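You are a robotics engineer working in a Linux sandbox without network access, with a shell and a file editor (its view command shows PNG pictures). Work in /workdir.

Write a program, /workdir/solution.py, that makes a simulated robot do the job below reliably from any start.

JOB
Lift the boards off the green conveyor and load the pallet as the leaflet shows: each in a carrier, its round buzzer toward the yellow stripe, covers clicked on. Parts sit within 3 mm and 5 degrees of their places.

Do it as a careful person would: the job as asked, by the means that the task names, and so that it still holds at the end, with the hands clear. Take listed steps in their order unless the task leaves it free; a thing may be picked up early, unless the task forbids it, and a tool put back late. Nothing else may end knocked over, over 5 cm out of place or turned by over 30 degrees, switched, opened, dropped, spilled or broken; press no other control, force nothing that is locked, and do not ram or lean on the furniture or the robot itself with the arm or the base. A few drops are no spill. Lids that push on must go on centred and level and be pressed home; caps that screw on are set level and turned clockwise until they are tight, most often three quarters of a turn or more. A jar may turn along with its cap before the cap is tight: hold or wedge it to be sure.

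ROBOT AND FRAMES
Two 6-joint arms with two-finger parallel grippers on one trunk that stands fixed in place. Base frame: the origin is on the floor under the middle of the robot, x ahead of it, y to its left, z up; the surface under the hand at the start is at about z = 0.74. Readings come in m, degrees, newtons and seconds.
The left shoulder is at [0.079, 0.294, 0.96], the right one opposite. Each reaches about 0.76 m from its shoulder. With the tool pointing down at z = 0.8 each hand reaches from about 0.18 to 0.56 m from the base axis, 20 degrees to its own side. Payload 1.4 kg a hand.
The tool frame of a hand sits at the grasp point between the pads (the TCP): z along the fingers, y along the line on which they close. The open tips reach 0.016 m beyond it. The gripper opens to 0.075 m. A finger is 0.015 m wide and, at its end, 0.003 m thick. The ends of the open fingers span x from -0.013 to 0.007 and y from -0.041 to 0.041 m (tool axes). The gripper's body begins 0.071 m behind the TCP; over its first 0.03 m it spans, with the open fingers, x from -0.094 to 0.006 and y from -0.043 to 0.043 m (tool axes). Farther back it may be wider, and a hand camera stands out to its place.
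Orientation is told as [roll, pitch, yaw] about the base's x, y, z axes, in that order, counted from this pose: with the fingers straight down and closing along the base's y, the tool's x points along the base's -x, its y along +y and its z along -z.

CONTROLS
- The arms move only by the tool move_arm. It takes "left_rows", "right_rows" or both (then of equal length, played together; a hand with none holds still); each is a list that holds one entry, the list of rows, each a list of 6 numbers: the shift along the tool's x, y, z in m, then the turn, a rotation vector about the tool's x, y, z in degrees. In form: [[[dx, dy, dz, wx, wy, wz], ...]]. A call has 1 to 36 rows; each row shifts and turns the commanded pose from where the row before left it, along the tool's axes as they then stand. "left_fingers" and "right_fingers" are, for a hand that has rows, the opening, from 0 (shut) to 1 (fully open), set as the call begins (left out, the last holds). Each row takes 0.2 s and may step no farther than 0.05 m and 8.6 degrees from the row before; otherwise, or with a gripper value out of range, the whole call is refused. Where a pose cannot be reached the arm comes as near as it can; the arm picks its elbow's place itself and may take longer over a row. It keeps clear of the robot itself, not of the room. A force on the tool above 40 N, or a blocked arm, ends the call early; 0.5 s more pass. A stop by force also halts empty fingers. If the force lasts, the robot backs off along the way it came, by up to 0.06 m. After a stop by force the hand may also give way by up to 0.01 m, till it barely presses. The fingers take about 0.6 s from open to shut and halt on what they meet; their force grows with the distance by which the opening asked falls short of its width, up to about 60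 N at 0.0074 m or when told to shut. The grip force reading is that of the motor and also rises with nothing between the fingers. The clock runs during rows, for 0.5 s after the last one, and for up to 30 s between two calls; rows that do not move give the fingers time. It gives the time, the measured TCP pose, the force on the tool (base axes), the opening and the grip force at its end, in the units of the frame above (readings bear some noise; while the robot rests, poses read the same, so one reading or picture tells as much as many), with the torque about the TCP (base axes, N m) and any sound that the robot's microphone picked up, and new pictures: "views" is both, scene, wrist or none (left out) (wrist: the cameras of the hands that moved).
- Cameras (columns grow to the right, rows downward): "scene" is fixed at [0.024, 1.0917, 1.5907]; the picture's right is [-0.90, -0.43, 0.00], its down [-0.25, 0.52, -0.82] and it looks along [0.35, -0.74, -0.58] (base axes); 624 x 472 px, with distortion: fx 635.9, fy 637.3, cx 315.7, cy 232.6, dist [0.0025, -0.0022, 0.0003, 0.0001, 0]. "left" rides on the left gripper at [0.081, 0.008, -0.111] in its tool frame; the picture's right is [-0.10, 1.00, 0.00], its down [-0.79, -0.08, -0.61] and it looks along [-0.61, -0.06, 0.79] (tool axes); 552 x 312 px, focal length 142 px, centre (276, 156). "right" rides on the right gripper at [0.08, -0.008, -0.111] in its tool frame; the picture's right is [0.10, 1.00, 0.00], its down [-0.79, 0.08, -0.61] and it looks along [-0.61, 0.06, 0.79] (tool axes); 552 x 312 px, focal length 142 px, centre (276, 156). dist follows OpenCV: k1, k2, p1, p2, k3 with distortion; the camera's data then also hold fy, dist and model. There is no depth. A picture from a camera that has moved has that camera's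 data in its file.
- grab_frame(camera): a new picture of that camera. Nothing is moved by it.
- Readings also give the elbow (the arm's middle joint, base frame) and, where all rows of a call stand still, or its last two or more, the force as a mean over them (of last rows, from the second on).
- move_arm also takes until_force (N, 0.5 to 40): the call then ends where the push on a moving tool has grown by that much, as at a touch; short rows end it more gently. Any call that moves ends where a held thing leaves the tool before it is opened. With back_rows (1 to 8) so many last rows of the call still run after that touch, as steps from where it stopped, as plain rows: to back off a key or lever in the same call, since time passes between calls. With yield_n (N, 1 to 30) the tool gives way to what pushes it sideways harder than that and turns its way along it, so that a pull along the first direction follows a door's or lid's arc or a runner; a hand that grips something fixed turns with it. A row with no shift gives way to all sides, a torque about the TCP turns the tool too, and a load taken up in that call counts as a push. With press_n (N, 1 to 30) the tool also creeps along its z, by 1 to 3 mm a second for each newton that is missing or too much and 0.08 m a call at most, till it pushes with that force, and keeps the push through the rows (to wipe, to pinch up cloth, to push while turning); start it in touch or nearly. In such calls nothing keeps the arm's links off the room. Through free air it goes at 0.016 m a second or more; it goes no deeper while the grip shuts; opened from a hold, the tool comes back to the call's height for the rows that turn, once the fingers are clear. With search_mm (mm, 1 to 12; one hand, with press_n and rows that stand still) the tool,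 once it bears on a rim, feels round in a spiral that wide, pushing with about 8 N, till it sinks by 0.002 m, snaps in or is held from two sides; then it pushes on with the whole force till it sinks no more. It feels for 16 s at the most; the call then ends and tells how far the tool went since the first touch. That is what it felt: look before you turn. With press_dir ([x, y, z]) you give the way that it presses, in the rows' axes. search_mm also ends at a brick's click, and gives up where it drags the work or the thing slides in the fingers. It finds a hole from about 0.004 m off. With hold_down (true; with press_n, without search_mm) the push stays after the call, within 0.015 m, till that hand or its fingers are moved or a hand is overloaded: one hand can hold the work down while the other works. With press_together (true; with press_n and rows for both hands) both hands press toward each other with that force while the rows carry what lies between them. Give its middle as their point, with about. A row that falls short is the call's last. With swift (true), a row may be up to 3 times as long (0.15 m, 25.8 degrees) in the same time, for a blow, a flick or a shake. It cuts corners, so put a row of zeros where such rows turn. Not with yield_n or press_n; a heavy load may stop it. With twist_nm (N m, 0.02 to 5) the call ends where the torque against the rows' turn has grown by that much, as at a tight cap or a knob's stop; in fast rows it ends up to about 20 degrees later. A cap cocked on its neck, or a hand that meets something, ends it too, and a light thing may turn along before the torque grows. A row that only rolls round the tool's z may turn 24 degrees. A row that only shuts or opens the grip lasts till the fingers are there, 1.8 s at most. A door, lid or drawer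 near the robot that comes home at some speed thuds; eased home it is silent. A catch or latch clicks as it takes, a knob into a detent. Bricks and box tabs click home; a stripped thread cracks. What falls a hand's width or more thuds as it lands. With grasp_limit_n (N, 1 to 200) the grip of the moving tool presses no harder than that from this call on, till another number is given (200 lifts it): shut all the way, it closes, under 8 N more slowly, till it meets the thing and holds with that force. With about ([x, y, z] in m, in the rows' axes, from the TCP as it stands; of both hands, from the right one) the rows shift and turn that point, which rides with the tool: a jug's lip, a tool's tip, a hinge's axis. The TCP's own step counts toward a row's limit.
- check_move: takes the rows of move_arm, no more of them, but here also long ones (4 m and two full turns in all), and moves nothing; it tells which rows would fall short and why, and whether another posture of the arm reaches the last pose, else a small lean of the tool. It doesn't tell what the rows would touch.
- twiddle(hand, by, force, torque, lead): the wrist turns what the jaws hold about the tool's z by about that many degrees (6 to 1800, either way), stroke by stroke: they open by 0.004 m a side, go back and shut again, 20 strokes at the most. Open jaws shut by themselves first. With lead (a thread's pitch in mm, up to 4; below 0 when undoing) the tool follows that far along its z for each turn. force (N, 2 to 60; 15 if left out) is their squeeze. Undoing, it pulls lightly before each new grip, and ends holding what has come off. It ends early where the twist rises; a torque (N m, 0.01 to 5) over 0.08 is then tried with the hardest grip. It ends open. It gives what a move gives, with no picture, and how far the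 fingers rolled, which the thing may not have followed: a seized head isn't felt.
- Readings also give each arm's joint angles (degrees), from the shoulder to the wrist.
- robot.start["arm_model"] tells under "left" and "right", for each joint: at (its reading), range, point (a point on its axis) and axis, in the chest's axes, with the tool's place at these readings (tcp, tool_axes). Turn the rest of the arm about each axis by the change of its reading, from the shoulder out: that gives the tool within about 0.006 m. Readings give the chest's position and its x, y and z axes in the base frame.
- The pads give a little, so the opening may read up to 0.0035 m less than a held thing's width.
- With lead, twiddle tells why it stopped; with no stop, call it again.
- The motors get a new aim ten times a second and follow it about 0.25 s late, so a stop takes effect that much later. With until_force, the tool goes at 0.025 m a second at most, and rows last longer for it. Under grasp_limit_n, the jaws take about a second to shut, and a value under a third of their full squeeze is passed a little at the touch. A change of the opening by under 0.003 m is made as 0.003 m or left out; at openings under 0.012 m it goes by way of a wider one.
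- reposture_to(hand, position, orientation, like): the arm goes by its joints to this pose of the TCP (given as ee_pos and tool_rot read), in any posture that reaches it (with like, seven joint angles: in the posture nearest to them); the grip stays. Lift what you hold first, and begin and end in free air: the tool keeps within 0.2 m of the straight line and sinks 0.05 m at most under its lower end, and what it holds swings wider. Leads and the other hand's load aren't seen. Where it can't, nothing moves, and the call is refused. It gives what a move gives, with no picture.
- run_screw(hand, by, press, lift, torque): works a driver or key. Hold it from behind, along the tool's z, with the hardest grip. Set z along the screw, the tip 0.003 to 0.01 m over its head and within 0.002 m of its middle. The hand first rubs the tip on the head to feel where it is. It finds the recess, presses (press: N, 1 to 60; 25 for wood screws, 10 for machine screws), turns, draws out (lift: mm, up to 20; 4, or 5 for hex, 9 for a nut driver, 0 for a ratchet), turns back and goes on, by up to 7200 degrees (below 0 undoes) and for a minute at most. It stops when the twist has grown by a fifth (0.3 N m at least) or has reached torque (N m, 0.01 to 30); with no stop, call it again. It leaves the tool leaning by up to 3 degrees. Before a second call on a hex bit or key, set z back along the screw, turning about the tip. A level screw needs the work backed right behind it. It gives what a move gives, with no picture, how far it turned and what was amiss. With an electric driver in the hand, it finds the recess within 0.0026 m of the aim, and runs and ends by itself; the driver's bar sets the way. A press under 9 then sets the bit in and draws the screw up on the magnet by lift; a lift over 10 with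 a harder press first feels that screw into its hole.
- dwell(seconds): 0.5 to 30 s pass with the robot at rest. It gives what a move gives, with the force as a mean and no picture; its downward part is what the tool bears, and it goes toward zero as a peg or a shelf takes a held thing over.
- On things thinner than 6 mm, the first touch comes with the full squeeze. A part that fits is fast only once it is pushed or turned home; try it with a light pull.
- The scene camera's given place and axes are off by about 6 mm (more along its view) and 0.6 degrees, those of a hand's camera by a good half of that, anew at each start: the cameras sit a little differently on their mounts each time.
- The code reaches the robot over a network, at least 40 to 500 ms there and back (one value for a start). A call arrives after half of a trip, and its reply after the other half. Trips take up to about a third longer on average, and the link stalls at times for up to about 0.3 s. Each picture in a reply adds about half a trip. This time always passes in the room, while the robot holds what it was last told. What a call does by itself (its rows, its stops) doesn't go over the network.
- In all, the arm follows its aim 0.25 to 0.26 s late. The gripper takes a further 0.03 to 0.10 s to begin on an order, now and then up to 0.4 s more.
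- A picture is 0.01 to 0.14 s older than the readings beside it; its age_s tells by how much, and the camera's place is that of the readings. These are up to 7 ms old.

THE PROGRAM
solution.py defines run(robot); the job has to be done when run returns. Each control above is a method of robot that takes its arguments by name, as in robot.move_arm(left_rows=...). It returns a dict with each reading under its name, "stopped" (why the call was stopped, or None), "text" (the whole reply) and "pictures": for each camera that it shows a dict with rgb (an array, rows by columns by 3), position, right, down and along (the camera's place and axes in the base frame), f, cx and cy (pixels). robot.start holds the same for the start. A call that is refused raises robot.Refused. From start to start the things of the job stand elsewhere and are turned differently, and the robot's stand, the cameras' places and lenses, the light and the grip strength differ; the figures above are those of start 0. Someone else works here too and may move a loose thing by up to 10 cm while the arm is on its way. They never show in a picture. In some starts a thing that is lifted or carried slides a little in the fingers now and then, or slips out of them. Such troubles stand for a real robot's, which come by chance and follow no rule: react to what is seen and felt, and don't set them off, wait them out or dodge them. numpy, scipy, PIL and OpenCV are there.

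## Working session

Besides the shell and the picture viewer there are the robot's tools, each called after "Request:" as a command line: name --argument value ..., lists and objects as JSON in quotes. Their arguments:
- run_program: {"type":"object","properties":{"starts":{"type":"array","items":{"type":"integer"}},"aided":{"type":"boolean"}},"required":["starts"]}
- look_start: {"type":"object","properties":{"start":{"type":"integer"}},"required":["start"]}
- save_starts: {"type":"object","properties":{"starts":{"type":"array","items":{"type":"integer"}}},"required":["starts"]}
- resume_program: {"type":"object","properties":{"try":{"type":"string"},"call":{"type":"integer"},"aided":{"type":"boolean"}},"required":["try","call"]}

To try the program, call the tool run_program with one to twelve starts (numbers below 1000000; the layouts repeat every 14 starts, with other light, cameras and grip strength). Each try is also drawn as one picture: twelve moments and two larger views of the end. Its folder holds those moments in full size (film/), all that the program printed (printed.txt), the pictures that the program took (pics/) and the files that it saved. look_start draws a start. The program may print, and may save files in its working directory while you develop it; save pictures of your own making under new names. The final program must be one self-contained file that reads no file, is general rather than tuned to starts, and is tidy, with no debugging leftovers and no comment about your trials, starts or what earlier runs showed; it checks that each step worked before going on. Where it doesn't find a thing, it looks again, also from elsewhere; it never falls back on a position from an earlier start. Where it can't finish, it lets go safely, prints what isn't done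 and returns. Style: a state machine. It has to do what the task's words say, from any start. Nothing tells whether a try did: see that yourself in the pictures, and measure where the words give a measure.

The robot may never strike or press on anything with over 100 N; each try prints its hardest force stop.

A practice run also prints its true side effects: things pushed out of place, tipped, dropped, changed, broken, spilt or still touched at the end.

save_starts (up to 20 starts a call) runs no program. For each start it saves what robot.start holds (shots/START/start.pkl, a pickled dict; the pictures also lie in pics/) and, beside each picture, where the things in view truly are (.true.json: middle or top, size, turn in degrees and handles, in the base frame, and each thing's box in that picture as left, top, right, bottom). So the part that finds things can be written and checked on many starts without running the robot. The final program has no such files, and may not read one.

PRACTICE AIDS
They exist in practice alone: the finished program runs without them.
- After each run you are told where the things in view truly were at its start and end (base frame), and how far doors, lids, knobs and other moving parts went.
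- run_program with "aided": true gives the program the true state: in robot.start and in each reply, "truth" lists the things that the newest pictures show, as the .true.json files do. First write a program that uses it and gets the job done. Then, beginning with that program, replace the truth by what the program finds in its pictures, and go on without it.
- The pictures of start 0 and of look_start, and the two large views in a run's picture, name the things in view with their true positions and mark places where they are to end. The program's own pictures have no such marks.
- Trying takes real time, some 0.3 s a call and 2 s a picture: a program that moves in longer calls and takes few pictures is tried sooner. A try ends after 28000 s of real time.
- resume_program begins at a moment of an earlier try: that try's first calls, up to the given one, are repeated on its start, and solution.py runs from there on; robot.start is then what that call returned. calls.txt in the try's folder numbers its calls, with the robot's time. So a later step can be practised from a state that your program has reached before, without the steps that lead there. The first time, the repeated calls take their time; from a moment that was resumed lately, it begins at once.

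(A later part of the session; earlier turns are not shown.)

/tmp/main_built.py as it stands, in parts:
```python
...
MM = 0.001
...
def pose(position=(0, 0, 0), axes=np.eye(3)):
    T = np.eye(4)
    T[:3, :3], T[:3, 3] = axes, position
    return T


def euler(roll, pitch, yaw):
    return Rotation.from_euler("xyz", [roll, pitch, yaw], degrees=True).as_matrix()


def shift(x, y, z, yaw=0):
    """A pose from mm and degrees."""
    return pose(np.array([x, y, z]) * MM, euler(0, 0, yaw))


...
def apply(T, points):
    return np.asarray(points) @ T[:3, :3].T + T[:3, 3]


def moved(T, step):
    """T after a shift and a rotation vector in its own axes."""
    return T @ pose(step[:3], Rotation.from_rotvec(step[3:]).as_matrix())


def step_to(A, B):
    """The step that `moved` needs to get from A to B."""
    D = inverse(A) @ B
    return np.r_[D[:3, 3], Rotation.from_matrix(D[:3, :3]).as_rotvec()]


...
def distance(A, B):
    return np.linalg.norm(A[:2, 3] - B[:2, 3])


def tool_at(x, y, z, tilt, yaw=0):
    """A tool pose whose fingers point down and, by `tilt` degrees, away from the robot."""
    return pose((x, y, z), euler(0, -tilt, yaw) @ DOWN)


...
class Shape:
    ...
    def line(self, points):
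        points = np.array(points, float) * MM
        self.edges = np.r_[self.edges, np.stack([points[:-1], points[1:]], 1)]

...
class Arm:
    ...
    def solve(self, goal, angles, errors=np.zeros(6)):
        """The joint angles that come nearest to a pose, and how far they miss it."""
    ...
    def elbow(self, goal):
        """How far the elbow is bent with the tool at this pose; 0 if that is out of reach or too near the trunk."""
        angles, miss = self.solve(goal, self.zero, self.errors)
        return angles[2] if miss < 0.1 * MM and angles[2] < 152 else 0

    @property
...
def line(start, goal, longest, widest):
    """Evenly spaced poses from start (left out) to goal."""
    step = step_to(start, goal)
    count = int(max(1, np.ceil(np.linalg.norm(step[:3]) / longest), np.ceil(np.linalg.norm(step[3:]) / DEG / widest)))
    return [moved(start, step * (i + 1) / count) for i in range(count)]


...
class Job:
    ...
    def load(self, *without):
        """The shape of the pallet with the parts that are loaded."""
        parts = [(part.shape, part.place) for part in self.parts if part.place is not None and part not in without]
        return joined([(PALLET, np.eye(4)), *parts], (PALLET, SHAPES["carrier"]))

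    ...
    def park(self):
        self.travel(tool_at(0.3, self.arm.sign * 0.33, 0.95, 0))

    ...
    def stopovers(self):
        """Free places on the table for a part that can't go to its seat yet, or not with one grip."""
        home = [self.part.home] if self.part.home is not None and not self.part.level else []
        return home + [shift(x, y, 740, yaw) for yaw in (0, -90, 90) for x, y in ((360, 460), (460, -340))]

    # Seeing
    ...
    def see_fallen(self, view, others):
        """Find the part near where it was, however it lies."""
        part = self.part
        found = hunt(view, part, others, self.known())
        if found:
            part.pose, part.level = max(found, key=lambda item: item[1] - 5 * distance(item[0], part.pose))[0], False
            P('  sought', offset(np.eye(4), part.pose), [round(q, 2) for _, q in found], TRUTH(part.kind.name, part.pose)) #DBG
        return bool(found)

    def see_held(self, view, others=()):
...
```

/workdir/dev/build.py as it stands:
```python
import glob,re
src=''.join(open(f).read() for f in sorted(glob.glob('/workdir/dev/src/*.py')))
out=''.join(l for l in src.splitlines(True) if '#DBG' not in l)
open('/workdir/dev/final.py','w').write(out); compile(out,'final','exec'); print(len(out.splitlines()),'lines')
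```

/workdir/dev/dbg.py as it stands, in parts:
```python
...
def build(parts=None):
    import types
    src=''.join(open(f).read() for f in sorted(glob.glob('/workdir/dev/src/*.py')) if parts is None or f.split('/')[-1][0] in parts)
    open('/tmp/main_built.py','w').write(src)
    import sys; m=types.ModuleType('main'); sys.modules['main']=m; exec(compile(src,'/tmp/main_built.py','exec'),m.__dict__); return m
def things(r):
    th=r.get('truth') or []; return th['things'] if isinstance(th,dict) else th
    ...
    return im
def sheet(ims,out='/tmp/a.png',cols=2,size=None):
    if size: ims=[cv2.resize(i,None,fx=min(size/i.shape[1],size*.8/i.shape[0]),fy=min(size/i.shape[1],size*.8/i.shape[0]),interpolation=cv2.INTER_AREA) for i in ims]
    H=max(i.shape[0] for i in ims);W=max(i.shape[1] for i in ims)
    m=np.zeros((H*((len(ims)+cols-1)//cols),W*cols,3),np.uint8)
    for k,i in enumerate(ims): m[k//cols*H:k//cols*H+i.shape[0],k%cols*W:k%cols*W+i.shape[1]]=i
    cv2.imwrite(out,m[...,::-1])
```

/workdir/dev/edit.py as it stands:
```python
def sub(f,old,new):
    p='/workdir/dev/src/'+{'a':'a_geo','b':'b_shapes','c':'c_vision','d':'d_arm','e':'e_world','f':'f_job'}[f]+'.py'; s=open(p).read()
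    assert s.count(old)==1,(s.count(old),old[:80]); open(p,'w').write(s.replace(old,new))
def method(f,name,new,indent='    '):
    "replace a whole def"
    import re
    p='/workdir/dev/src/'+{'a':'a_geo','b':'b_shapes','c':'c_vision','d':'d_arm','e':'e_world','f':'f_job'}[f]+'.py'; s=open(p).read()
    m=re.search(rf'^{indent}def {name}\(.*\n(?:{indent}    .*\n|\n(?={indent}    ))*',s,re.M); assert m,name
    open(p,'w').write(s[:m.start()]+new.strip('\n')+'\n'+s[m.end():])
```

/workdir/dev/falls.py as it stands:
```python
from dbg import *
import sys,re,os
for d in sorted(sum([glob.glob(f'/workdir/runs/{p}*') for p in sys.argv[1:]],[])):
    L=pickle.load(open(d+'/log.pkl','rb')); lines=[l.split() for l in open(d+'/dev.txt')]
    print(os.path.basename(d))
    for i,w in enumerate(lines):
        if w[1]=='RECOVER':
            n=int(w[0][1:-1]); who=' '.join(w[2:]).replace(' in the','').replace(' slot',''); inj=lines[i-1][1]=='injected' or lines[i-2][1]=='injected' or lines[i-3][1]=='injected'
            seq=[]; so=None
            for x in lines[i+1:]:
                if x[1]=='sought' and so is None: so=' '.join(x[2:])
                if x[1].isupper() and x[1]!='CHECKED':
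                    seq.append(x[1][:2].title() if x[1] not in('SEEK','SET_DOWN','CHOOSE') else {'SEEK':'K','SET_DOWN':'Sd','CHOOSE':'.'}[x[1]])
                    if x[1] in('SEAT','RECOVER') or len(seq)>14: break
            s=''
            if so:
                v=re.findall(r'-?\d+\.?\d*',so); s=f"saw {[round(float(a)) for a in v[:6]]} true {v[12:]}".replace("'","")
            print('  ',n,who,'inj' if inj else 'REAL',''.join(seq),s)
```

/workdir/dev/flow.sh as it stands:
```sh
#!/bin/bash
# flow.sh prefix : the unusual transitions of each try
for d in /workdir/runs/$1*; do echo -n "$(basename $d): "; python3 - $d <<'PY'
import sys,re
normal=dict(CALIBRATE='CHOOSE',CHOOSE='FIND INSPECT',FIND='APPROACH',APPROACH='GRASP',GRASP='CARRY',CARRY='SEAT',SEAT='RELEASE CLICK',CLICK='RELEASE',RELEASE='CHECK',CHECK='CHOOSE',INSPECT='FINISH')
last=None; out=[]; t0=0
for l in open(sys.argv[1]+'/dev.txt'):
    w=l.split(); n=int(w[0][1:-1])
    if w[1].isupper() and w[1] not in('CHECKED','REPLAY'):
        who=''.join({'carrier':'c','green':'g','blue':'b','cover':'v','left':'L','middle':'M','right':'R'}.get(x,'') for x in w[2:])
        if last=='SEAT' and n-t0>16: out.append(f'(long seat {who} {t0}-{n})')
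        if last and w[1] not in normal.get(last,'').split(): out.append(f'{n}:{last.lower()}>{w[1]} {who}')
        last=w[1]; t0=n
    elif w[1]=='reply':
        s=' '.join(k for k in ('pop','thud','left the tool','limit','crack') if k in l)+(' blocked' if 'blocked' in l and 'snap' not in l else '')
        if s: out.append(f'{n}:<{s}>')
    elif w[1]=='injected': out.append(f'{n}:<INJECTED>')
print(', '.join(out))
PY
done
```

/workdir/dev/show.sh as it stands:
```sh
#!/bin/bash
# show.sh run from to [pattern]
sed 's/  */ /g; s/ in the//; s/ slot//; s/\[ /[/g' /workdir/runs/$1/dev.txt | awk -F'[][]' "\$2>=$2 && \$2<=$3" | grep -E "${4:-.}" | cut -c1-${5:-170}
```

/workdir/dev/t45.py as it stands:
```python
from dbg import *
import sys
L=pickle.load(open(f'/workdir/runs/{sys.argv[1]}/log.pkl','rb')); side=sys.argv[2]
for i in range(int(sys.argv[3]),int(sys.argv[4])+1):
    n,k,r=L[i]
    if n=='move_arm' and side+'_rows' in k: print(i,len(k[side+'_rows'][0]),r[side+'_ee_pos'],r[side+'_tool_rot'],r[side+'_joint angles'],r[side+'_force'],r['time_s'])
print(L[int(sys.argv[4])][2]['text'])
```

```bash
cd /workdir; dev/flow.sh 025; python3 dev/falls.py 025; python3 - <<'E'
import sys; sys.path.insert(0,'/workdir/dev')
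from dbg import *
log=pickle.load(open('/workdir/runs/025_start24/log.pkl','rb')); last=None
for i,(n,k,r) in enumerate(log):
    for t in things(r):
        if 'pallet' in t['name'] and (t['centre'],t['yaw'])!=last:
            last=t['centre'],t['yaw']; print(i,r.get('time_s'),last)
E
```

```text
025_start16: 41:choose>HAND_ON cL, 41:hand_on>APPROACH cL, 180:<left the tool>, 180:carry>RECOVER gL, 182:recover>SEEK gL, 184:seek>APPROACH gL, 216:grasp>SET_DOWN vM, 218:<INJECTED>, 220:set_down>RECOVER vM, 222:recover>SEEK vM, 224:seek>APPROACH vM, 287:grasp>SET_DOWN vR, 293:set_down>CHOOSE vR, 293:choose>APPROACH vR, (long seat vR 302-320)
025_start21: 29:<INJECTED>, 31:carry>RECOVER cM, 33:recover>SEEK cM, 35:seek>APPROACH cM, 60:choose>HAND_ON cL, 60:hand_on>APPROACH cL, 113:<left the tool>, 113:carry>RECOVER cR, 115:recover>SEEK cR, 117:seek>APPROACH cR, 254:<INJECTED>, 256:carry>RECOVER vL, 258:recover>SEEK vL, 260:seek>APPROACH vL
025_start23: 43:choose>HAND_ON cL, 43:hand_on>FIND cL, 77:<INJECTED>, 79:carry>RECOVER cR, 81:recover>SEEK cR, 83:seek>APPROACH cR, 134:<INJECTED>, 136:carry>RECOVER bM, 138:recover>SEEK bM, 140:seek>APPROACH bM, 194:<INJECTED>, 196:carry>RECOVER vM, 198:recover>SEEK vM, 200:seek>APPROACH vM, 264:<INJECTED>, 266:carry>RECOVER vR, 268:recover>SEEK vR, 270:seek>APPROACH vR
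025_start24: 41:choose>HAND_ON cL, 41:hand_on>FIND cL, 75:<left the tool>, 75:carry>RECOVER cR, 77:recover>SEEK cR, 79:seek>APPROACH cR, 110:<INJECTED>, 112:carry>RECOVER gR, 114:recover>SEEK gR, 116:seek>APPROACH gR, 163:check>APPROACH bM, 169:grasp>DRAG bM, 172:drag>RELEASE bM, 197:check>APPROACH gL, 203:grasp>DRAG gL, 206:drag>RELEASE gL, 221:<INJECTED>, 223:carry>RECOVER vM, 225:recover>SEEK vM, 227:seek>APPROACH vM, (long seat vL 280-300), 308:check>APPROACH vL
025_start25: 29:<INJECTED>, 31:carry>RECOVER cM, 33:recover>SEEK cM, 35:seek>APPROACH cM, 57:choose>HAND_ON cL, 57:hand_on>APPROACH cL, 69:<INJECTED>, 71:carry>RECOVER cL, 73:recover>SEEK cL, 75:seek>APPROACH cL, 149:approach>APPROACH gR, 157:<INJECTED>, 159:carry>RECOVER gR, 161:recover>SEEK gR, 163:seek>APPROACH gR, 273:<INJECTED>, 275:carry>RECOVER vL, 277:recover>SEEK vL, 279:seek>APPROACH vL
025_start27: 29:<INJECTED>, 31:carry>RECOVER cM, 33:recover>SEEK cM, 35:seek>APPROACH cM, 58:choose>HAND_ON cL, 58:hand_on>APPROACH cL, 163:approach>APPROACH bM, 223:<INJECTED>, 225:carry>RECOVER vM, 227:recover>SEEK vM, 229:seek>APPROACH vM, 291:<INJECTED>, 293:carry>RECOVER vR, 295:recover>SEEK vR, 297:seek>APPROACH vR
025_start16
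   180 green board left REAL KApGrCaSe saw [519, 275, 799, 1, 0, -2] true [0.798, 0.811]
   220 cover middle inj KApGrCaSe saw [504, -261, 739, -2, -2, 1] true [0, 0.74, 0.776]
025_start21
   31 carrier middle inj KApGrCaSe saw [422, -23, 764, 0, 0, -7] true [0.762, 0.788]
   113 carrier right REAL KApGrCaSe saw [381, -373, 742, 1, 1, -12] true [0.74, 0.766]
   256 cover left inj KApGrCaSe saw [515, 113, 763, 0, 27, 6] true [27, 0.74, 0.82]
025_start23
   79 carrier right inj KApGrCaSe saw [510, -163, 755, 13, 1, -3] true [0.74, 0.786]
   136 blue board middle inj KApGrCaSe saw [499, 360, 798, 0, 0, 4] true [0.798, 0.811]
   196 cover middle inj KApGrCaSe saw [580, 11, 739, 0, -1, -17] true [0, 0.74, 0.776]
   266 cover right inj KApGrCaSe saw [488, -120, 765, 40, 16, 40] true [40, 0.74, 0.815]
025_start24
   75 carrier right REAL KApGrCaSe saw [515, -357, 738, -2, 0, 3] true [0.74, 0.766]
   112 green board right inj KApGrCaSe saw [456, -3, 782, 0, 3, 11] true [0.777, 0.793]
   223 cover middle inj KApGrCaSe saw [439, 33, 778, 8, 13, 13] true [16, 0.761, 0.83]
025_start25
   31 carrier middle inj KApGrCaSe saw [416, -152, 752, 8, 7, -25] true [11, 0.74, 0.789]
   71 carrier left inj KApGrCaSe saw [440, 121, 762, 0, -1, -5] true [0, 0.762, 0.788]
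   159 green board right inj KApGrCaSe saw [480, 220, 812, 1, -1, -7] true [0.813, 0.827]
   275 cover left inj KApGrCaSe saw [542, 154, 758, -1, 20, 4] true [22, 0.74, 0.813]
025_start27
   31 carrier middle inj KApGrCaSe saw [393, -150, 755, 20, -2, -15] true [21, 0.74, 0.789]
   225 cover middle inj KApGrCaSe saw [477, 24, 764, -3, 25, -3] true [26, 0.74, 0.822]
   293 cover right inj KApGrCaSe saw [499, -70, 750, -1, 11, 2] true [12, 0.74, 0.797]
0 0.0 ([0.422, 0.036, 0.751], -80.0)
274 512.6 ([0.368, 0.033, 0.751], -59.0)
```

View /workdir/runs/025_start24/film.png

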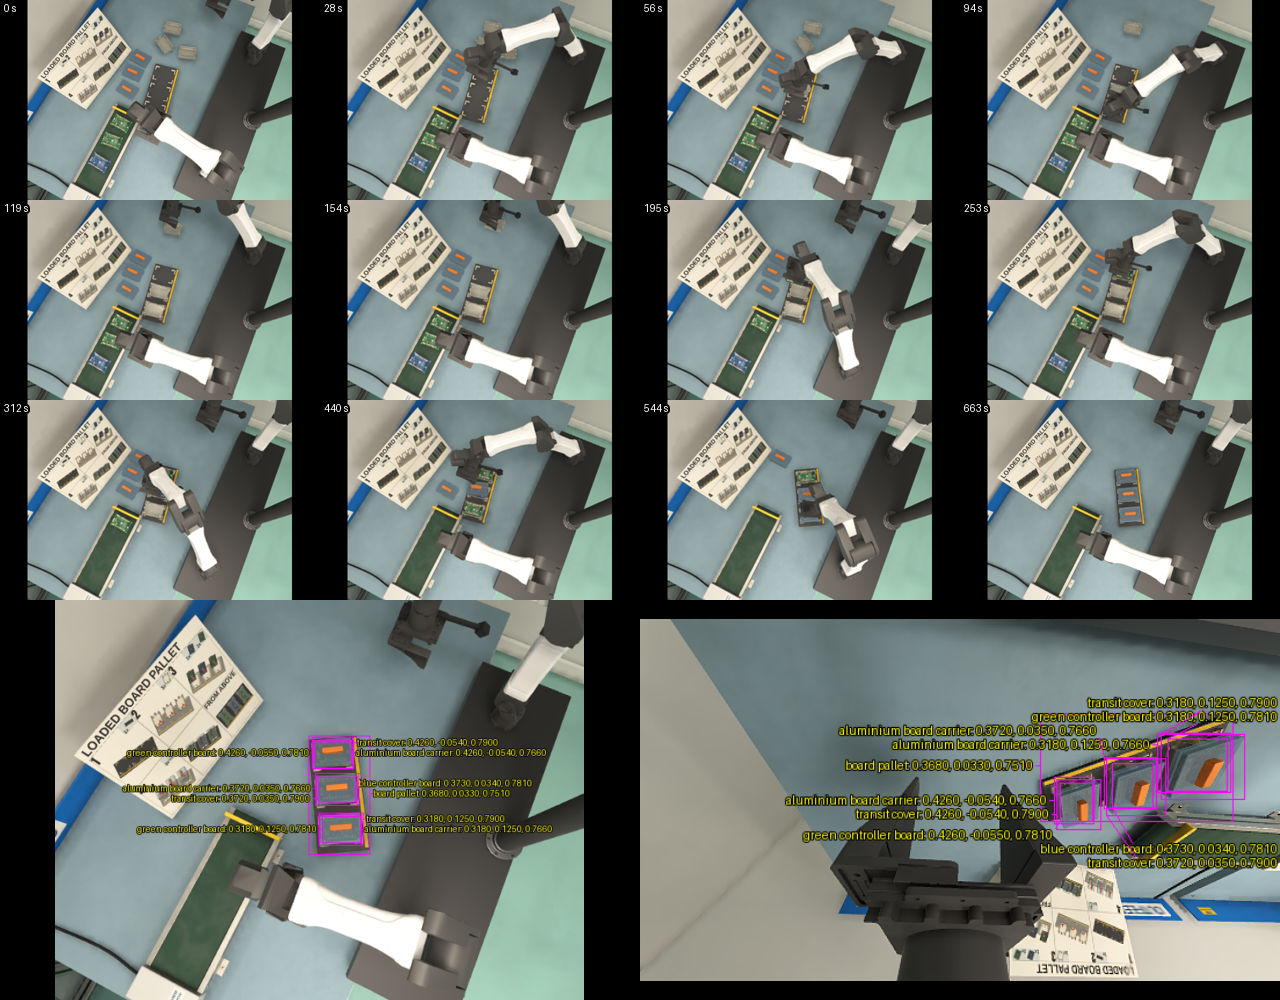

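```bash
cd /workdir; dev/show.sh 025_start24 258 312 'sought|plan|miss|CHECKED|reply|[A-Z]{4}|pallet|down|opening|pressed' 170; python3 dev/t45.py 025_start24 left 262 276; sed -n '262,278p' runs/025_start24/calls.txt | cut -c1-160
```

```text
[259] APPROACH cover left
[259] plan left -28 114 [589.91 92.62 740.65 -0.04 -0.06 -7.39] ([0.589, 0.097, 0.758], -6.0, 0, [0.74, 0.776])
[261] GRASP cover left
[270] down [4.74 1.1 3.93 -0.21 -0.74 0.02]
[271] down [2.12 -0.8 0.1 -0.05 -0.32 0.01]
[272] opening 0.013
[272] CARRY cover left
[275] pallet 0.17 [3.57 -9.38 0.25 0.14 0.01 0.69]
[277] pallet 0.12 [0.69 0.28 -0.49 0.01 0. -1.37]
[277] miss [83.68 -30.35 46.07 0.52 0.83 -19.7 ] [-2.8 1. -0.2] ([0.405, 0.141, 0.837], 11.0, 1, [0.818, 0.856])
[280] pallet 0.76 [1.9 0.33 0.57 -0.41 -0.27 -0.09]
[280] miss [-5.92 5.28 97.26 1.51 1.05 -0.4 ] [1.2 -0.8 -0.7] ([0.31, 0.126, 0.887], 30.0, 1, [0.868, 0.907])
[280] SEAT cover left
[282] pallet 0.75 [1.8 -0.3 -1.41 0.25 0.15 0.23]
[282] miss [-3.31 2.93 17.07 -0.4 0.4 0.36] [0.2 -0.1 0.9] ([0.315, 0.126, 0.807], 31.0, 1, [0.788, 0.826])
[284] pallet 0.76 [-0.26 -0.73 0.12 0.01 0.14 0.04]
[284] miss [-0.56 1.19 9.88 -0.17 0.02 -0.32] [-1.5 0.5 -0.5] ([0.319, 0.126, 0.8], 30.0, 0, [0.781, 0.818])
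[286] pallet 0.75 [-0.11 0.26 0.05 0.01 -0.01 0.06]
[286] miss [-0.03 2.03 7.6 0.34 0.1 -0.05] [-1.6 1.9 -0.1] ([0.319, 0.127, 0.797], 31.0, 0, [0.779, 0.816])
[288] pallet 0.75 [-1.88 -0.55 0.19 -0.04 0.11 -0.25]
[288] miss [0.46 2.17 7.63 0.4 -0.2 0.27] [-0.4 1.2 -0.5] ([0.319, 0.127, 0.798], 31.0, 0, [0.779, 0.816])
[290] pallet 0.78 [-0.29 0.57 -0.61 0.13 0. -0.11]
[290] miss [0.96 -0.1 7.48 0.07 -0.58 0.01] [0. 0.2 7.3] ([0.32, 0.126, 0.797], 30.0, 0, [0.779, 0.816])
[292] pallet 0.75 [1.79 0.57 0.13 -0.01 0.08 0.25]
[292] miss [0.95 -0.62 7.42 0.02 -0.46 -0.49] [-0.7 0.2 6.7] ([0.321, 0.125, 0.797], 30.0, 0, [0.779, 0.815])
[294] pallet 0.77 [0.37 -0.44 0.32 -0.19 0.05 0.15]
[294] miss [-0.76 1.75 7.4 0.46 0.04 0.03] [0.3 -0.2 -1.6] ([0.318, 0.127, 0.797], 30.0, 0, [0.779, 0.816])
[296] pallet 0.78 [-0.37 -0.45 0.02 -0.03 -0.06 -0.04]
[296] miss [0.9 -0.71 8.46 -0.19 0.12 0.14] [0.6 0.3 -1.9] ([0.32, 0.125, 0.798], 31.0, 0, [0.78, 0.816])
[298] pallet 0.77 [-1.37 0.1 -0.42 0.09 0.01 -0.36]
[298] miss [-0.58 0.38 4.94 0.18 -0.32 0.08] [1. -0.5 1.4] ([0.318, 0.126, 0.794], 30.0, 0, [0.776, 0.813])
[300] pallet 0.75 [1.66 0.71 -0.14 0.04 0.08 0.25]
[300] miss [-1.05 0.31 2.06 0.02 -0.33 -0.46] [-0.8 0.3 5.3] ([0.319, 0.125, 0.791], 30.0, 0, [0.773, 0.809])
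[300] CLICK cover left
[302] pressed 24 [0.1 -0.8 17.1] [] [0. 0. 0. 0. 0. 0.]
[304] pressed 32 [0.3 -1.4 15.3] [] [0. 0. 0. 0. 0. 0.]
[305] RELEASE cover left
[307] CHECK cover left
[308] pallet 0.74 [-2.55 -0.2 1.13 -0.19 -0.2 -0.24]
[308] CHECKED cover left [-0.9 0.32 1.98 0.2 0.15 -0.58] 1.57 [] ([0.319, 0.125, 0.791], 30.0, 0, [0.773, 0.809])
[308] APPROACH cover left
[308] plan left -6 114 [315.97 126.58 773.93 0.07 0.06 28.11] ([0.319, 0.125, 0.791], 30.0, 0, [0.773, 0.809])
[310] pallet 0.73 [1.35 1.57 0.39 0.02 0. 0.42]
[310] GRASP cover left
[312] pallet 0.73 [0.53 -0.64 -0.1 0.02 -0.15 -0. ]
262 8 [0.5929, 0.1008, 0.7983] [4.6, -24.7, -6.6] [22.6, 67.9, 0.0, 41.3, 48.1, 101.1, 14.8] [-1.4, -0.5, 1.6] 495.4
264 5 [0.5931, 0.0961, 0.7968] [4.3, -25.5, -6.5] [23.0, 67.3, 0.0, 43.0, 46.3, 101.2, 15.2] [0.9, -0.1, 0.3] 497.4
266 5 [0.5924, 0.0981, 0.7937] [4.1, -25.4, -6.3] [22.8, 66.9, 0.0, 44.4, 45.2, 101.0, 15.2] [2.9, -1.2, 0.4] 499.6
268 2 [0.5885, 0.1011, 0.7885] [4.7, -24.6, -7.1] [22.7, 66.7, 0.0, 45.9, 44.8, 101.0, 14.5] [1.4, -1.5, 0.0] 501.1
270 7 [0.5911, 0.1025, 0.7745] [4.4, -24.9, -6.5] [22.5, 67.8, 0.0, 46.9, 42.4, 100.9, 14.7] [-0.3, -0.3, 0.9] 503.6
271 5 [0.5886, 0.1009, 0.7709] [4.6, -24.5, -6.6] [22.8, 68.1, 0.0, 47.1, 42.3, 101.0, 14.9] [-0.4, 0.4, 1.2] 505.3
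272 6 [0.5888, 0.101, 0.771] [4.6, -24.6, -6.6] [22.7, 68.1, 0.0, 47.1, 42.2, 101.1, 14.9] [-1.0, 0.9, 2.9] 507.4
273 9 [0.5897, 0.1003, 0.8334] [5.0, -23.0, -6.7] [22.8, 70.5, 0.0, 27.8, 60.8, 101.1, 15.1] [3.7, -1.6, 0.0] 509.9
274 10 [0.4467, 0.144, 0.8712] [-0.1, -36.2, 16.2] [27.9, 19.6, 0.0, 110.4, 22.2, 114.2, 38.0] [3.8, 0.4, -0.6] 512.6
276 6 [0.4057, 0.1498, 0.8513] [6.5, -25.7, 8.7] [28.8, 21.2, 0.0, 109.9, 31.9, 110.7, 35.9] [-2.8, 1.0, -0.2] 515.7
time_s: 515.7
left_ee_pos: [0.4057, 0.1498, 0.8513]
left_tool_rot: [6.5, -25.7, 8.7]
left_force: [-2.8, 1.0, -0.2]
left_mean force: [-2.18, 1.66, -0.55]
left_moment: [0.0, -0.1, 0.07]
left_gripper_width: 0.013
left_grasp_force: 59.0
left_joint angles: [28.8, 21.2, 0.0, 109.9, 31.9, 110.7, 35.9]
left_elbow: [0.1609, 0.2439, 1.206]
right_ee_pos: [0.3008, -0.3326, 0.9557]
right_tool_rot: [0.2, -0.8, -1.4]
right_force: [-0.2, 0.0, -0.1]
right_mean force: [0.3, 0.34, -0.47]
right_moment: [0.0, 0.01, -0.03]
right_gripper_width: 0.03
right_grasp_force: 0.0
right_joint angles: [-6.9, 2.7, 0.0, 107.2, 69.3, 89.7, -5.5]
right_elbow: [0.092, -0.304, 1.2241]
left joints allow a turn about the tool's z of: [160.0, -80.0]
chest position: [0.0, -0.0001, 0.96]
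chest axes: [[1.0, 0.0, 0.0], [0.0, 1.0, 0.0], [0.0, 0.0, 1.0]]
262 495.4 s move_arm
263 495.5 s grab_frame
264 497.4 s move_arm
265 497.6 s grab_frame
266 499.6 s move_arm
267 499.8 s grab_frame
268 501.1 s move_arm
269 501.3 s grab_frame
270 503.6 s move_arm
271 505.3 s move_arm
272 507.4 s move_arm
273 509.9 s move_arm
274 512.6 s move_arm
275 512.8 s grab_frame
276 515.7 s move_arm
277 515.9 s grab_frame
278 519.3 s move_arm
```

```bash
cd /workdir; python3 - <<'E'
import sys; sys.path.insert(0,'/workdir/dev')
from dbg import *
log=pickle.load(open('/workdir/runs/025_start24/log.pkl','rb'))
for i in (278,279,301,303):
    n,k,r=log[i]; print(i,n,[l for l in r['text'].split('\n') if 'reach' in l or 'left_joint' in l or 'left_ee' in l or 'left_tool' in l])
E
dev/show.sh 025_start16 283 325 'sought|plan|miss|CHECKED|reply|[A-Z]{4}|down|opening|pressed' 150
```

```text
278 move_arm ['left_ee_pos: [0.4005, 0.1518, 0.8996]', 'left_tool_rot: [7.2, -24.9, 8.3]', 'left_joint angles: [28.8, 17.0, 0.0, 103.7, 43.3, 110.6, 35.8]']
279 move_arm ['left_ee_pos: [0.3158, 0.1403, 0.9054]', 'left_tool_rot: [7.5, -29.4, 26.7]', 'left_joint angles: [41.0, 7.9, 0.0, 113.7, 54.3, 120.0, 68.6]']
301 move_arm ['left_ee_pos: [0.3233, 0.1403, 0.8084]', 'left_tool_rot: [6.8, -30.1, 26.9]', 'left_joint angles: [40.4, 18.8, 0.0, 125.1, 30.6, 120.3, 67.6]', "left hand out of reach, approached as far as the arm can: row 6 (row 6: the arm would meet the robot's body; short by 0.008 m and 2.0 degrees)"]
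303 move_arm ['left_ee_pos: [0.3227, 0.1405, 0.8085]', 'left_tool_rot: [6.9, -30.0, 26.8]', 'left_joint angles: [40.4, 18.8, 0.0, 125.2, 30.6, 120.3, 67.6]', "left hand out of reach, approached as far as the arm can: row 5 (row 5: the arm would meet the robot's body; short by 0.01 m and 2.0 degrees)"]
[285] down [1.63 -2.51 3.2 -0.26 -0.08 -0.02]
[286] down [0.52 -0.26 -0.14 0. -0.16 -0.15]
[287] opening 0.0129
[287] SET_DOWN cover right
[293] CHOOSE cover right
[293] APPROACH cover right
[293] plan right -6 86 [460. -340. 740. 0. 0. 0.] ([0.462, -0.343, 0.758], -1.0, 0, [0.74, 0.776])
[295] GRASP cover right
[298] down [0.31 -1.49 -1.66 -0.06 -0.1 -0.13]
[299] opening 0.0129
[299] CARRY cover right
[302] miss [4.27 -5.13 47.72 -0.37 -0.21 -1.2 ] [-3.3 -1.9 0.3] ([0.403, -0.093, 0.839], -14.0, 1, [0.82, 0.858])
[302] SEAT cover right
[304] miss [0.16 -0.85 18.68 -0.66 0.18 -0.28] [-0.1 -0.5 0.4] ([0.401, -0.088, 0.809], -13.0, 1, [0.79, 0.828])
[306] miss [1.24 1.97 8.8 0.05 -0.47 0.11] [-0.5 0. 0. ] ([0.402, -0.086, 0.799], -13.0, 1, [0.78, 0.818])
[308] miss [-1.8 0.87 8.16 -0.06 -0.01 0.28] [0.4 1.5 0. ] ([0.399, -0.086, 0.798], -12.0, 1, [0.779, 0.818])
[310] miss [1.58 2.95 13.04 0.36 -0.47 0.29] [-2.1 -0.9 -0.4] ([0.403, -0.085, 0.803], -12.0, 1, [0.784, 0.822])
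[312] miss [0.6 2.18 15.64 0.1 -0.05 0.22] [-1.3 -0.6 -0.2] ([0.402, -0.086, 0.806], -12.0, 1, [0.786, 0.825])
[314] miss [1.79 1.36 12.52 0.29 -0.36 0.04] [1.1 0.9 0.7] ([0.403, -0.087, 0.802], -13.0, 1, [0.783, 0.821])
[316] miss [0.66 -0.66 8.08 -0.08 -0.1 -0.29] [-0.5 -0.3 0. ] ([0.401, -0.088, 0.798], -13.0, 2, [0.778, 0.818])
[318] miss [-0.72 -0.44 2.84 0.09 0.56 -0.31] [0.2 1.1 0.9] ([0.4, -0.088, 0.793], -13.0, 2, [0.773, 0.813])
[320] miss [-0.6 -0.25 1.95 0.14 0.47 -0.28] [0.3 0.8 5.2] ([0.4, -0.088, 0.792], -13.0, 2, [0.772, 0.812])
[320] CLICK cover right
[321] pressed 24 [-2. 0.2 25. ] [] [0.19 7.39 3.97 -1.6 2.03 -0.42]
[322] reply heard: snap
[322] pressed 32 [-1.8 0.1 33. ] ['snap'] [-0.11 9.15 5.29 -2.31 3.19 -0.57]
[323] RELEASE cover right
[325] CHECK cover right
```

```bash
cd /workdir; cat > solution.py <<'E'
import sys; sys.path.insert(0,'/workdir/dev')
from rec import *
def run(robot):
    m=build(); m.P=lambda *a:None
    job=m.Job(robot); out=[]; rng=np.random.default_rng(1)
    for side in ('right','left'):
        job.arm=arm=job.arms[side]; job.park()
    for side in ('left','right'):
        arm=job.use(side); arm.go(m.tool_at(.42,arm.sign*.1,.88,10),rest=2)
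        for i in range(330):
            x,y,z,tilt,yaw=rng.uniform([.25,-.17,.77,4,-45],[.40,.22,.88,38,45])
            G=m.tool_at(x,arm.sign*y,z,tilt,arm.sign*yaw); ang,miss=arm.solve(G,arm.zero)
            if miss>1e-4: continue
            row=(m.step_to(arm.aim,G)/[1,1,1,m.DEG,m.DEG,m.DEG]).tolist()
            r=robot.check_move(**{side+'_rows':[[row]]})
            out.append((side,x,y,z,tilt,yaw,ang,G,arm.told_mount,r['text']))
    pickle.dump(out,open('body.pkl','wb'))
E
```

```text
(no output)
```

Request:
run_program --starts '[24]' --aided true

```text
start 24: the program ran to its end; ended at 140 s after 640 calls; force stops 0; side effects: none; picture: runs/026_start24/film.png
truly, at the start (base frame, m): board pallet middle [0.422, 0.036, 0.751], turned -80.0 degrees; aluminium board carrier middle [0.524, -0.238, 0.753], turned -122.0 degrees; aluminium board carrier middle [0.381, -0.244, 0.753], turned -72.0 degrees; aluminium board carrier middle [0.525, -0.352, 0.753], turned -78.0 degrees; green controller board middle [0.52, 0.37, 0.805], turned -84.0 degrees; blue controller board middle [0.525, 0.484, 0.805], turned -93.0 degrees; green controller board middle [0.52, 0.275, 0.805], turned -93.0 degrees; transit cover middle [0.589, 0.097, 0.758], turned -96.0 degrees; transit cover middle [0.608, -0.006, 0.758], turned -89.0 degrees; transit cover middle [0.609, -0.1, 0.758], turned -95.0 degrees
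truly, at the end (base frame, m): board pallet middle [0.422, 0.036, 0.751], turned -80.0 degrees; aluminium board carrier middle [0.524, -0.238, 0.753], turned -122.0 degrees; aluminium board carrier middle [0.381, -0.244, 0.753], turned -72.0 degrees; aluminium board carrier middle [0.525, -0.352, 0.753], turned -78.0 degrees; green controller board middle [0.52, 0.37, 0.805], turned -84.0 degrees; blue controller board middle [0.525, 0.484, 0.805], turned -93.0 degrees; green controller board middle [0.52, 0.275, 0.805], turned -93.0 degrees; transit cover middle [0.589, 0.097, 0.758], turned -96.0 degrees; transit cover middle [0.608, -0.006, 0.758], turned -89.0 degrees; transit cover middle [0.609, -0.1, 0.758], turned -95.0 degrees; leaflet middle [0.805, 0.068, 0.873], turned -98.0 degrees
```

```bash
cd /workdir/dev; cat > t57.py <<'E'
from dbg import *
import re,collections
m=build(); D=pickle.load(open('/workdir/runs/026_start24/body.pkl','rb'))
print(collections.Counter(re.sub(r'[-\d.]+','#',d[-1])[:170] for d in D).most_common(8))
X=[];y=[]
for side,x,yy,z,tilt,yaw,ang,G,mt,text in D:
    s=1 if side=='left' else -1; cam=(G@mt)[:3,3]; w=m.apply(G,[0,0,-.18])
    X.append([x,yy,z,tilt,yaw,*ang*[s,1,1,1,s,s],cam[0],s*cam[1],cam[2],w[0],s*w[1],w[2],s]); y.append(('body' in text)+2*('body' not in text and 'short' in text))
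X=np.array(X); y=np.array(y); print(np.bincount(y)); np.savez('/tmp/body.npz',X=X,y=y)
im=np.full((700,1400,3),255,np.uint8)
for k,(a,b) in enumerate(((11,12),(14,15))):
    for r,c in zip(X,y):
        cv2.circle(im,(int(k*700+350-r[b]*1200),int(650-r[a]*1600)),3,[(0,160,0),(0,0,255),(255,0,0)][c],-1)
    for v in np.arange(0,.41,.05): cv2.line(im,(k*700,int(650-v*1600)),(k*700+700,int(650-v*1600)),(200,200,200)); cv2.putText(im,f'{v:.2f}',(k*700,int(650-v*1600)),0,.4,(0,0,0))
    for v in np.arange(-.2,.3,.1): cv2.line(im,(int(k*700+350-v*1200),0),(int(k*700+350-v*1200),700),(200,200,200)); cv2.putText(im,f'{v:.1f}',(int(k*700+350-v*1200),690),0,.4,(0,0,0))
cv2.imwrite('/tmp/a.png',im)
E
python3 t57.py
```

```text
[('every row is in reach', 587), ("left hand would fall short: row # (row #: the arm would meet the robot's body; short by # m and # degrees; no clear posture reaches the last pose from here; it does with ", 26), ("right hand would fall short: row # (row #: the arm would meet the robot's body; short by # m and # degrees; no clear posture reaches the last pose from here; it does with", 22)]
[587  48]
```

View /tmp/a.png

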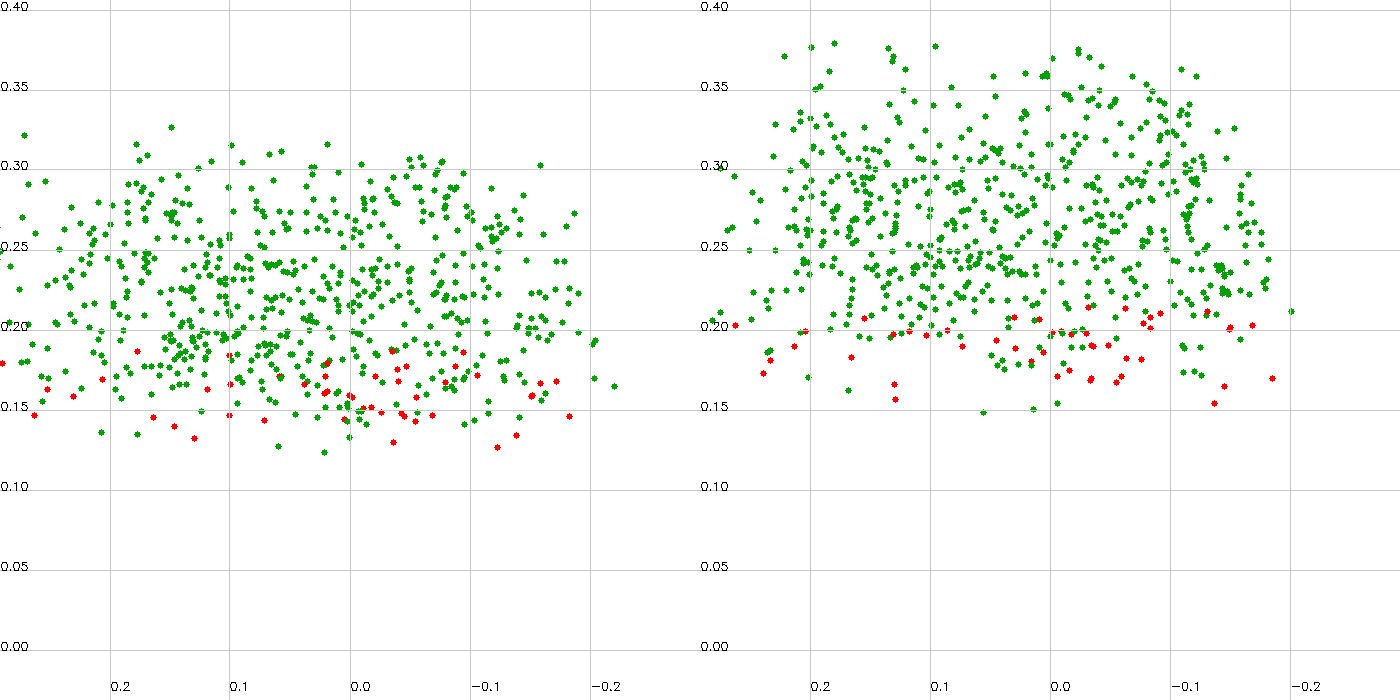

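```bash
cd /workdir/dev; cat > t58.py <<'E'
from dbg import *
m=build(); D=pickle.load(open('/workdir/runs/026_start24/body.pkl','rb'))
y=np.array(['body' in d[-1] for d in D]); G=np.array([d[7] for d in D]); res=[]
for px in np.arange(-.1,.16,.02):
  for pz in np.arange(-.32,-.05,.02):
    p=G@[px,0,pz,1]
    for kz in (-1,-.5,-.25,0,.25,.5):
        f=p[:,0]+kz*(p[:,2]-.95); th=f[y].max(); res.append(((f[~y]<th).sum(),px,pz,kz,th))
res.sort(); print(np.array(res[:8])); print(np.array([r for r in res if r[3]==0][:6]))
X=np.load('/tmp/body.npz')['X']; print(X[y][:,:11][np.argsort(-X[y][:,14])][:14])
E
python3 t58.py
```

```text
[[18.   -0.02 -0.18  0.5   0.23]
 [18.    0.02 -0.16  0.5   0.19]
 [20.   -0.04 -0.2   0.5   0.25]
 [20.    0.   -0.18  0.5   0.21]
 [21.   -0.08 -0.22  0.5   0.29]
 [21.    0.   -0.16  0.5   0.21]
 [21.    0.04 -0.16  0.5   0.17]
 [22.    0.02 -0.18  0.5   0.19]]
[[54.   -0.06 -0.18  0.    0.26]
 [54.   -0.04 -0.2   0.    0.24]
 [54.   -0.02 -0.2   0.    0.22]
 [55.   -0.04 -0.18  0.    0.24]
 [56.   -0.08 -0.2   0.    0.27]
 [57.   -0.08 -0.18  0.    0.27]]
[[   0.28    0.01    0.77   27.33   32.88   57.99   35.06  109.23   36.16  117.33   90.99]
 [   0.28   -0.11    0.78   28.45  -34.59  -63.85   41.03   97.22   16.45 -103.46  -26.22]
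 [   0.26   -0.09    0.78   19.54   39.6    65.04   49.91   79.13   56.08  108.88  105.49]
 [   0.31   -0.05    0.77   36.1    22.74   63.04   44.91   92.24   39.77  125.99   84.78]
 [   0.29    0.07    0.79   29.02   24.87  -53.15   22.97  124.24   26.22 -118.34  -76.36]
 [   0.27   -0.03    0.77   26.3    41.37  -62.82   42.14   95.34   49.43 -115.44 -105.75]
 [   0.29    0.1     0.8    33.33  -33.46  -42.65    7.17  148.09   -8.25  -95.04   -7.7 ]
 [   0.31    0.      0.81   34.13   -4.02  -57.07   24.7   119.47   13.66 -116.64  -47.73]
 [   0.29   -0.06    0.78   29.19   13.56   62.89   40.86   96.31   35.36  118.31   74.57]
 [   0.29   -0.14    0.8    29.95   17.81   67.79   57.95   59.98   59.54  119.85   84.93]
 [   0.27    0.21    0.78   29.67  -37.46  -20.09    0.45  161.63  -10.62  -81.5    15.21]
 [   0.28   -0.13    0.78   25.66   11.57   67.11   55.04   69.83   49.74  115.13   77.49]
 [   0.3    -0.03    0.79   36.62   27.33   63.75   41.01   94.98   44.8   126.62   91.35]
 [   0.28   -0.13    0.77   26.71   14.22  -67.15   55.     70.9    49.78 -116.38  -80.36]]
```

```bash
cd /workdir/dev; cat > /tmp/q.py <<'E'
import sys; sys.path.insert(0,'/workdir/dev')
from dbg import *
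m=build()
log=pickle.load(open('/workdir/runs/025_start24/log.pkl','rb'))
r=log[302][2]; T=m.pose(r['left_ee_pos'],m.euler(*r['left_tool_rot'])@m.DOWN)
for row in [[0]*6]+log[303][1]['left_rows'][0]:
    T=m.moved(T,np.array(row)*[1,1,1,m.DEG,m.DEG,m.DEG]); w=m.apply(T,[0,0,-.18]); print(w*1e3,round(w[0]+.5*(w[2]-.95),3))
E
python3 /tmp/q.py
```

```text
[253.28  80.29 963.03] 0.26
[250.15  82.59 958.55] 0.254
[246.98  84.94 954.24] 0.249
[243.77  87.33 950.08] 0.244
[240.54  89.76 946.09] 0.239
[237.29  92.22 942.25] 0.233
[234.02  94.72 938.58] 0.228
[230.73  97.25 935.06] 0.223
[227.44  99.81 931.7 ] 0.218
[224.14 102.39 928.49] 0.213
[220.83 104.99 925.44] 0.209
[220.83 104.99 925.44] 0.209
[220.83 104.99 925.44] 0.209
```

```bash
cd /workdir/dev; python3 - <<'E'
from edit import *
sub('d','''        return angles[2] if miss < 0.1 * MM and angles[2] < 152 else 0
''','''        x, y, z = apply(goal, [0, 0, -0.18])
        cramped = angles[2] > 152 or abs(y) < 0.3 and x + 0.5 * (z - 0.95) < 0.24
        return 0 if cramped or miss > 0.1 * MM else angles[2]
''')
sub('f','''        home = [self.part.home] if self.part.home is not None and not self.part.level else []
        return home + [shift(x, y, 740, yaw) for yaw in (0, -90, 90) for x, y in ((360, 460), (460, -340))]
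''','''        part = self.part
        loose = part.neighbours + [other.pose for other in self.parts
                                   if other is not part and other.place is None and other.pose is not None]
        places = [part.home] if part.home is not None and not part.level else []
        places += [shift(x, y, 740, yaw) for yaw in (0, -90, 90) for x, y in ((360, 460), (460, -340))]
        return [T for T in places if T is part.home or all(distance(T, other) > 0.12 for other in loose)]
''')
E
cat wrapper.py; cp wrapper.py ../solution.py; python3 build.py
```

```text
import sys; sys.path.insert(0,'/workdir/dev')
from rec import *
def run(robot):
    m=build(); robot=Rec(robot); m.P=robot.p; m.TRUTH=robot.truth
    open('main.py','w').write(open('/tmp/main_built.py').read())
    try: m.run(robot)
    finally: robot.save()
1424 lines
```

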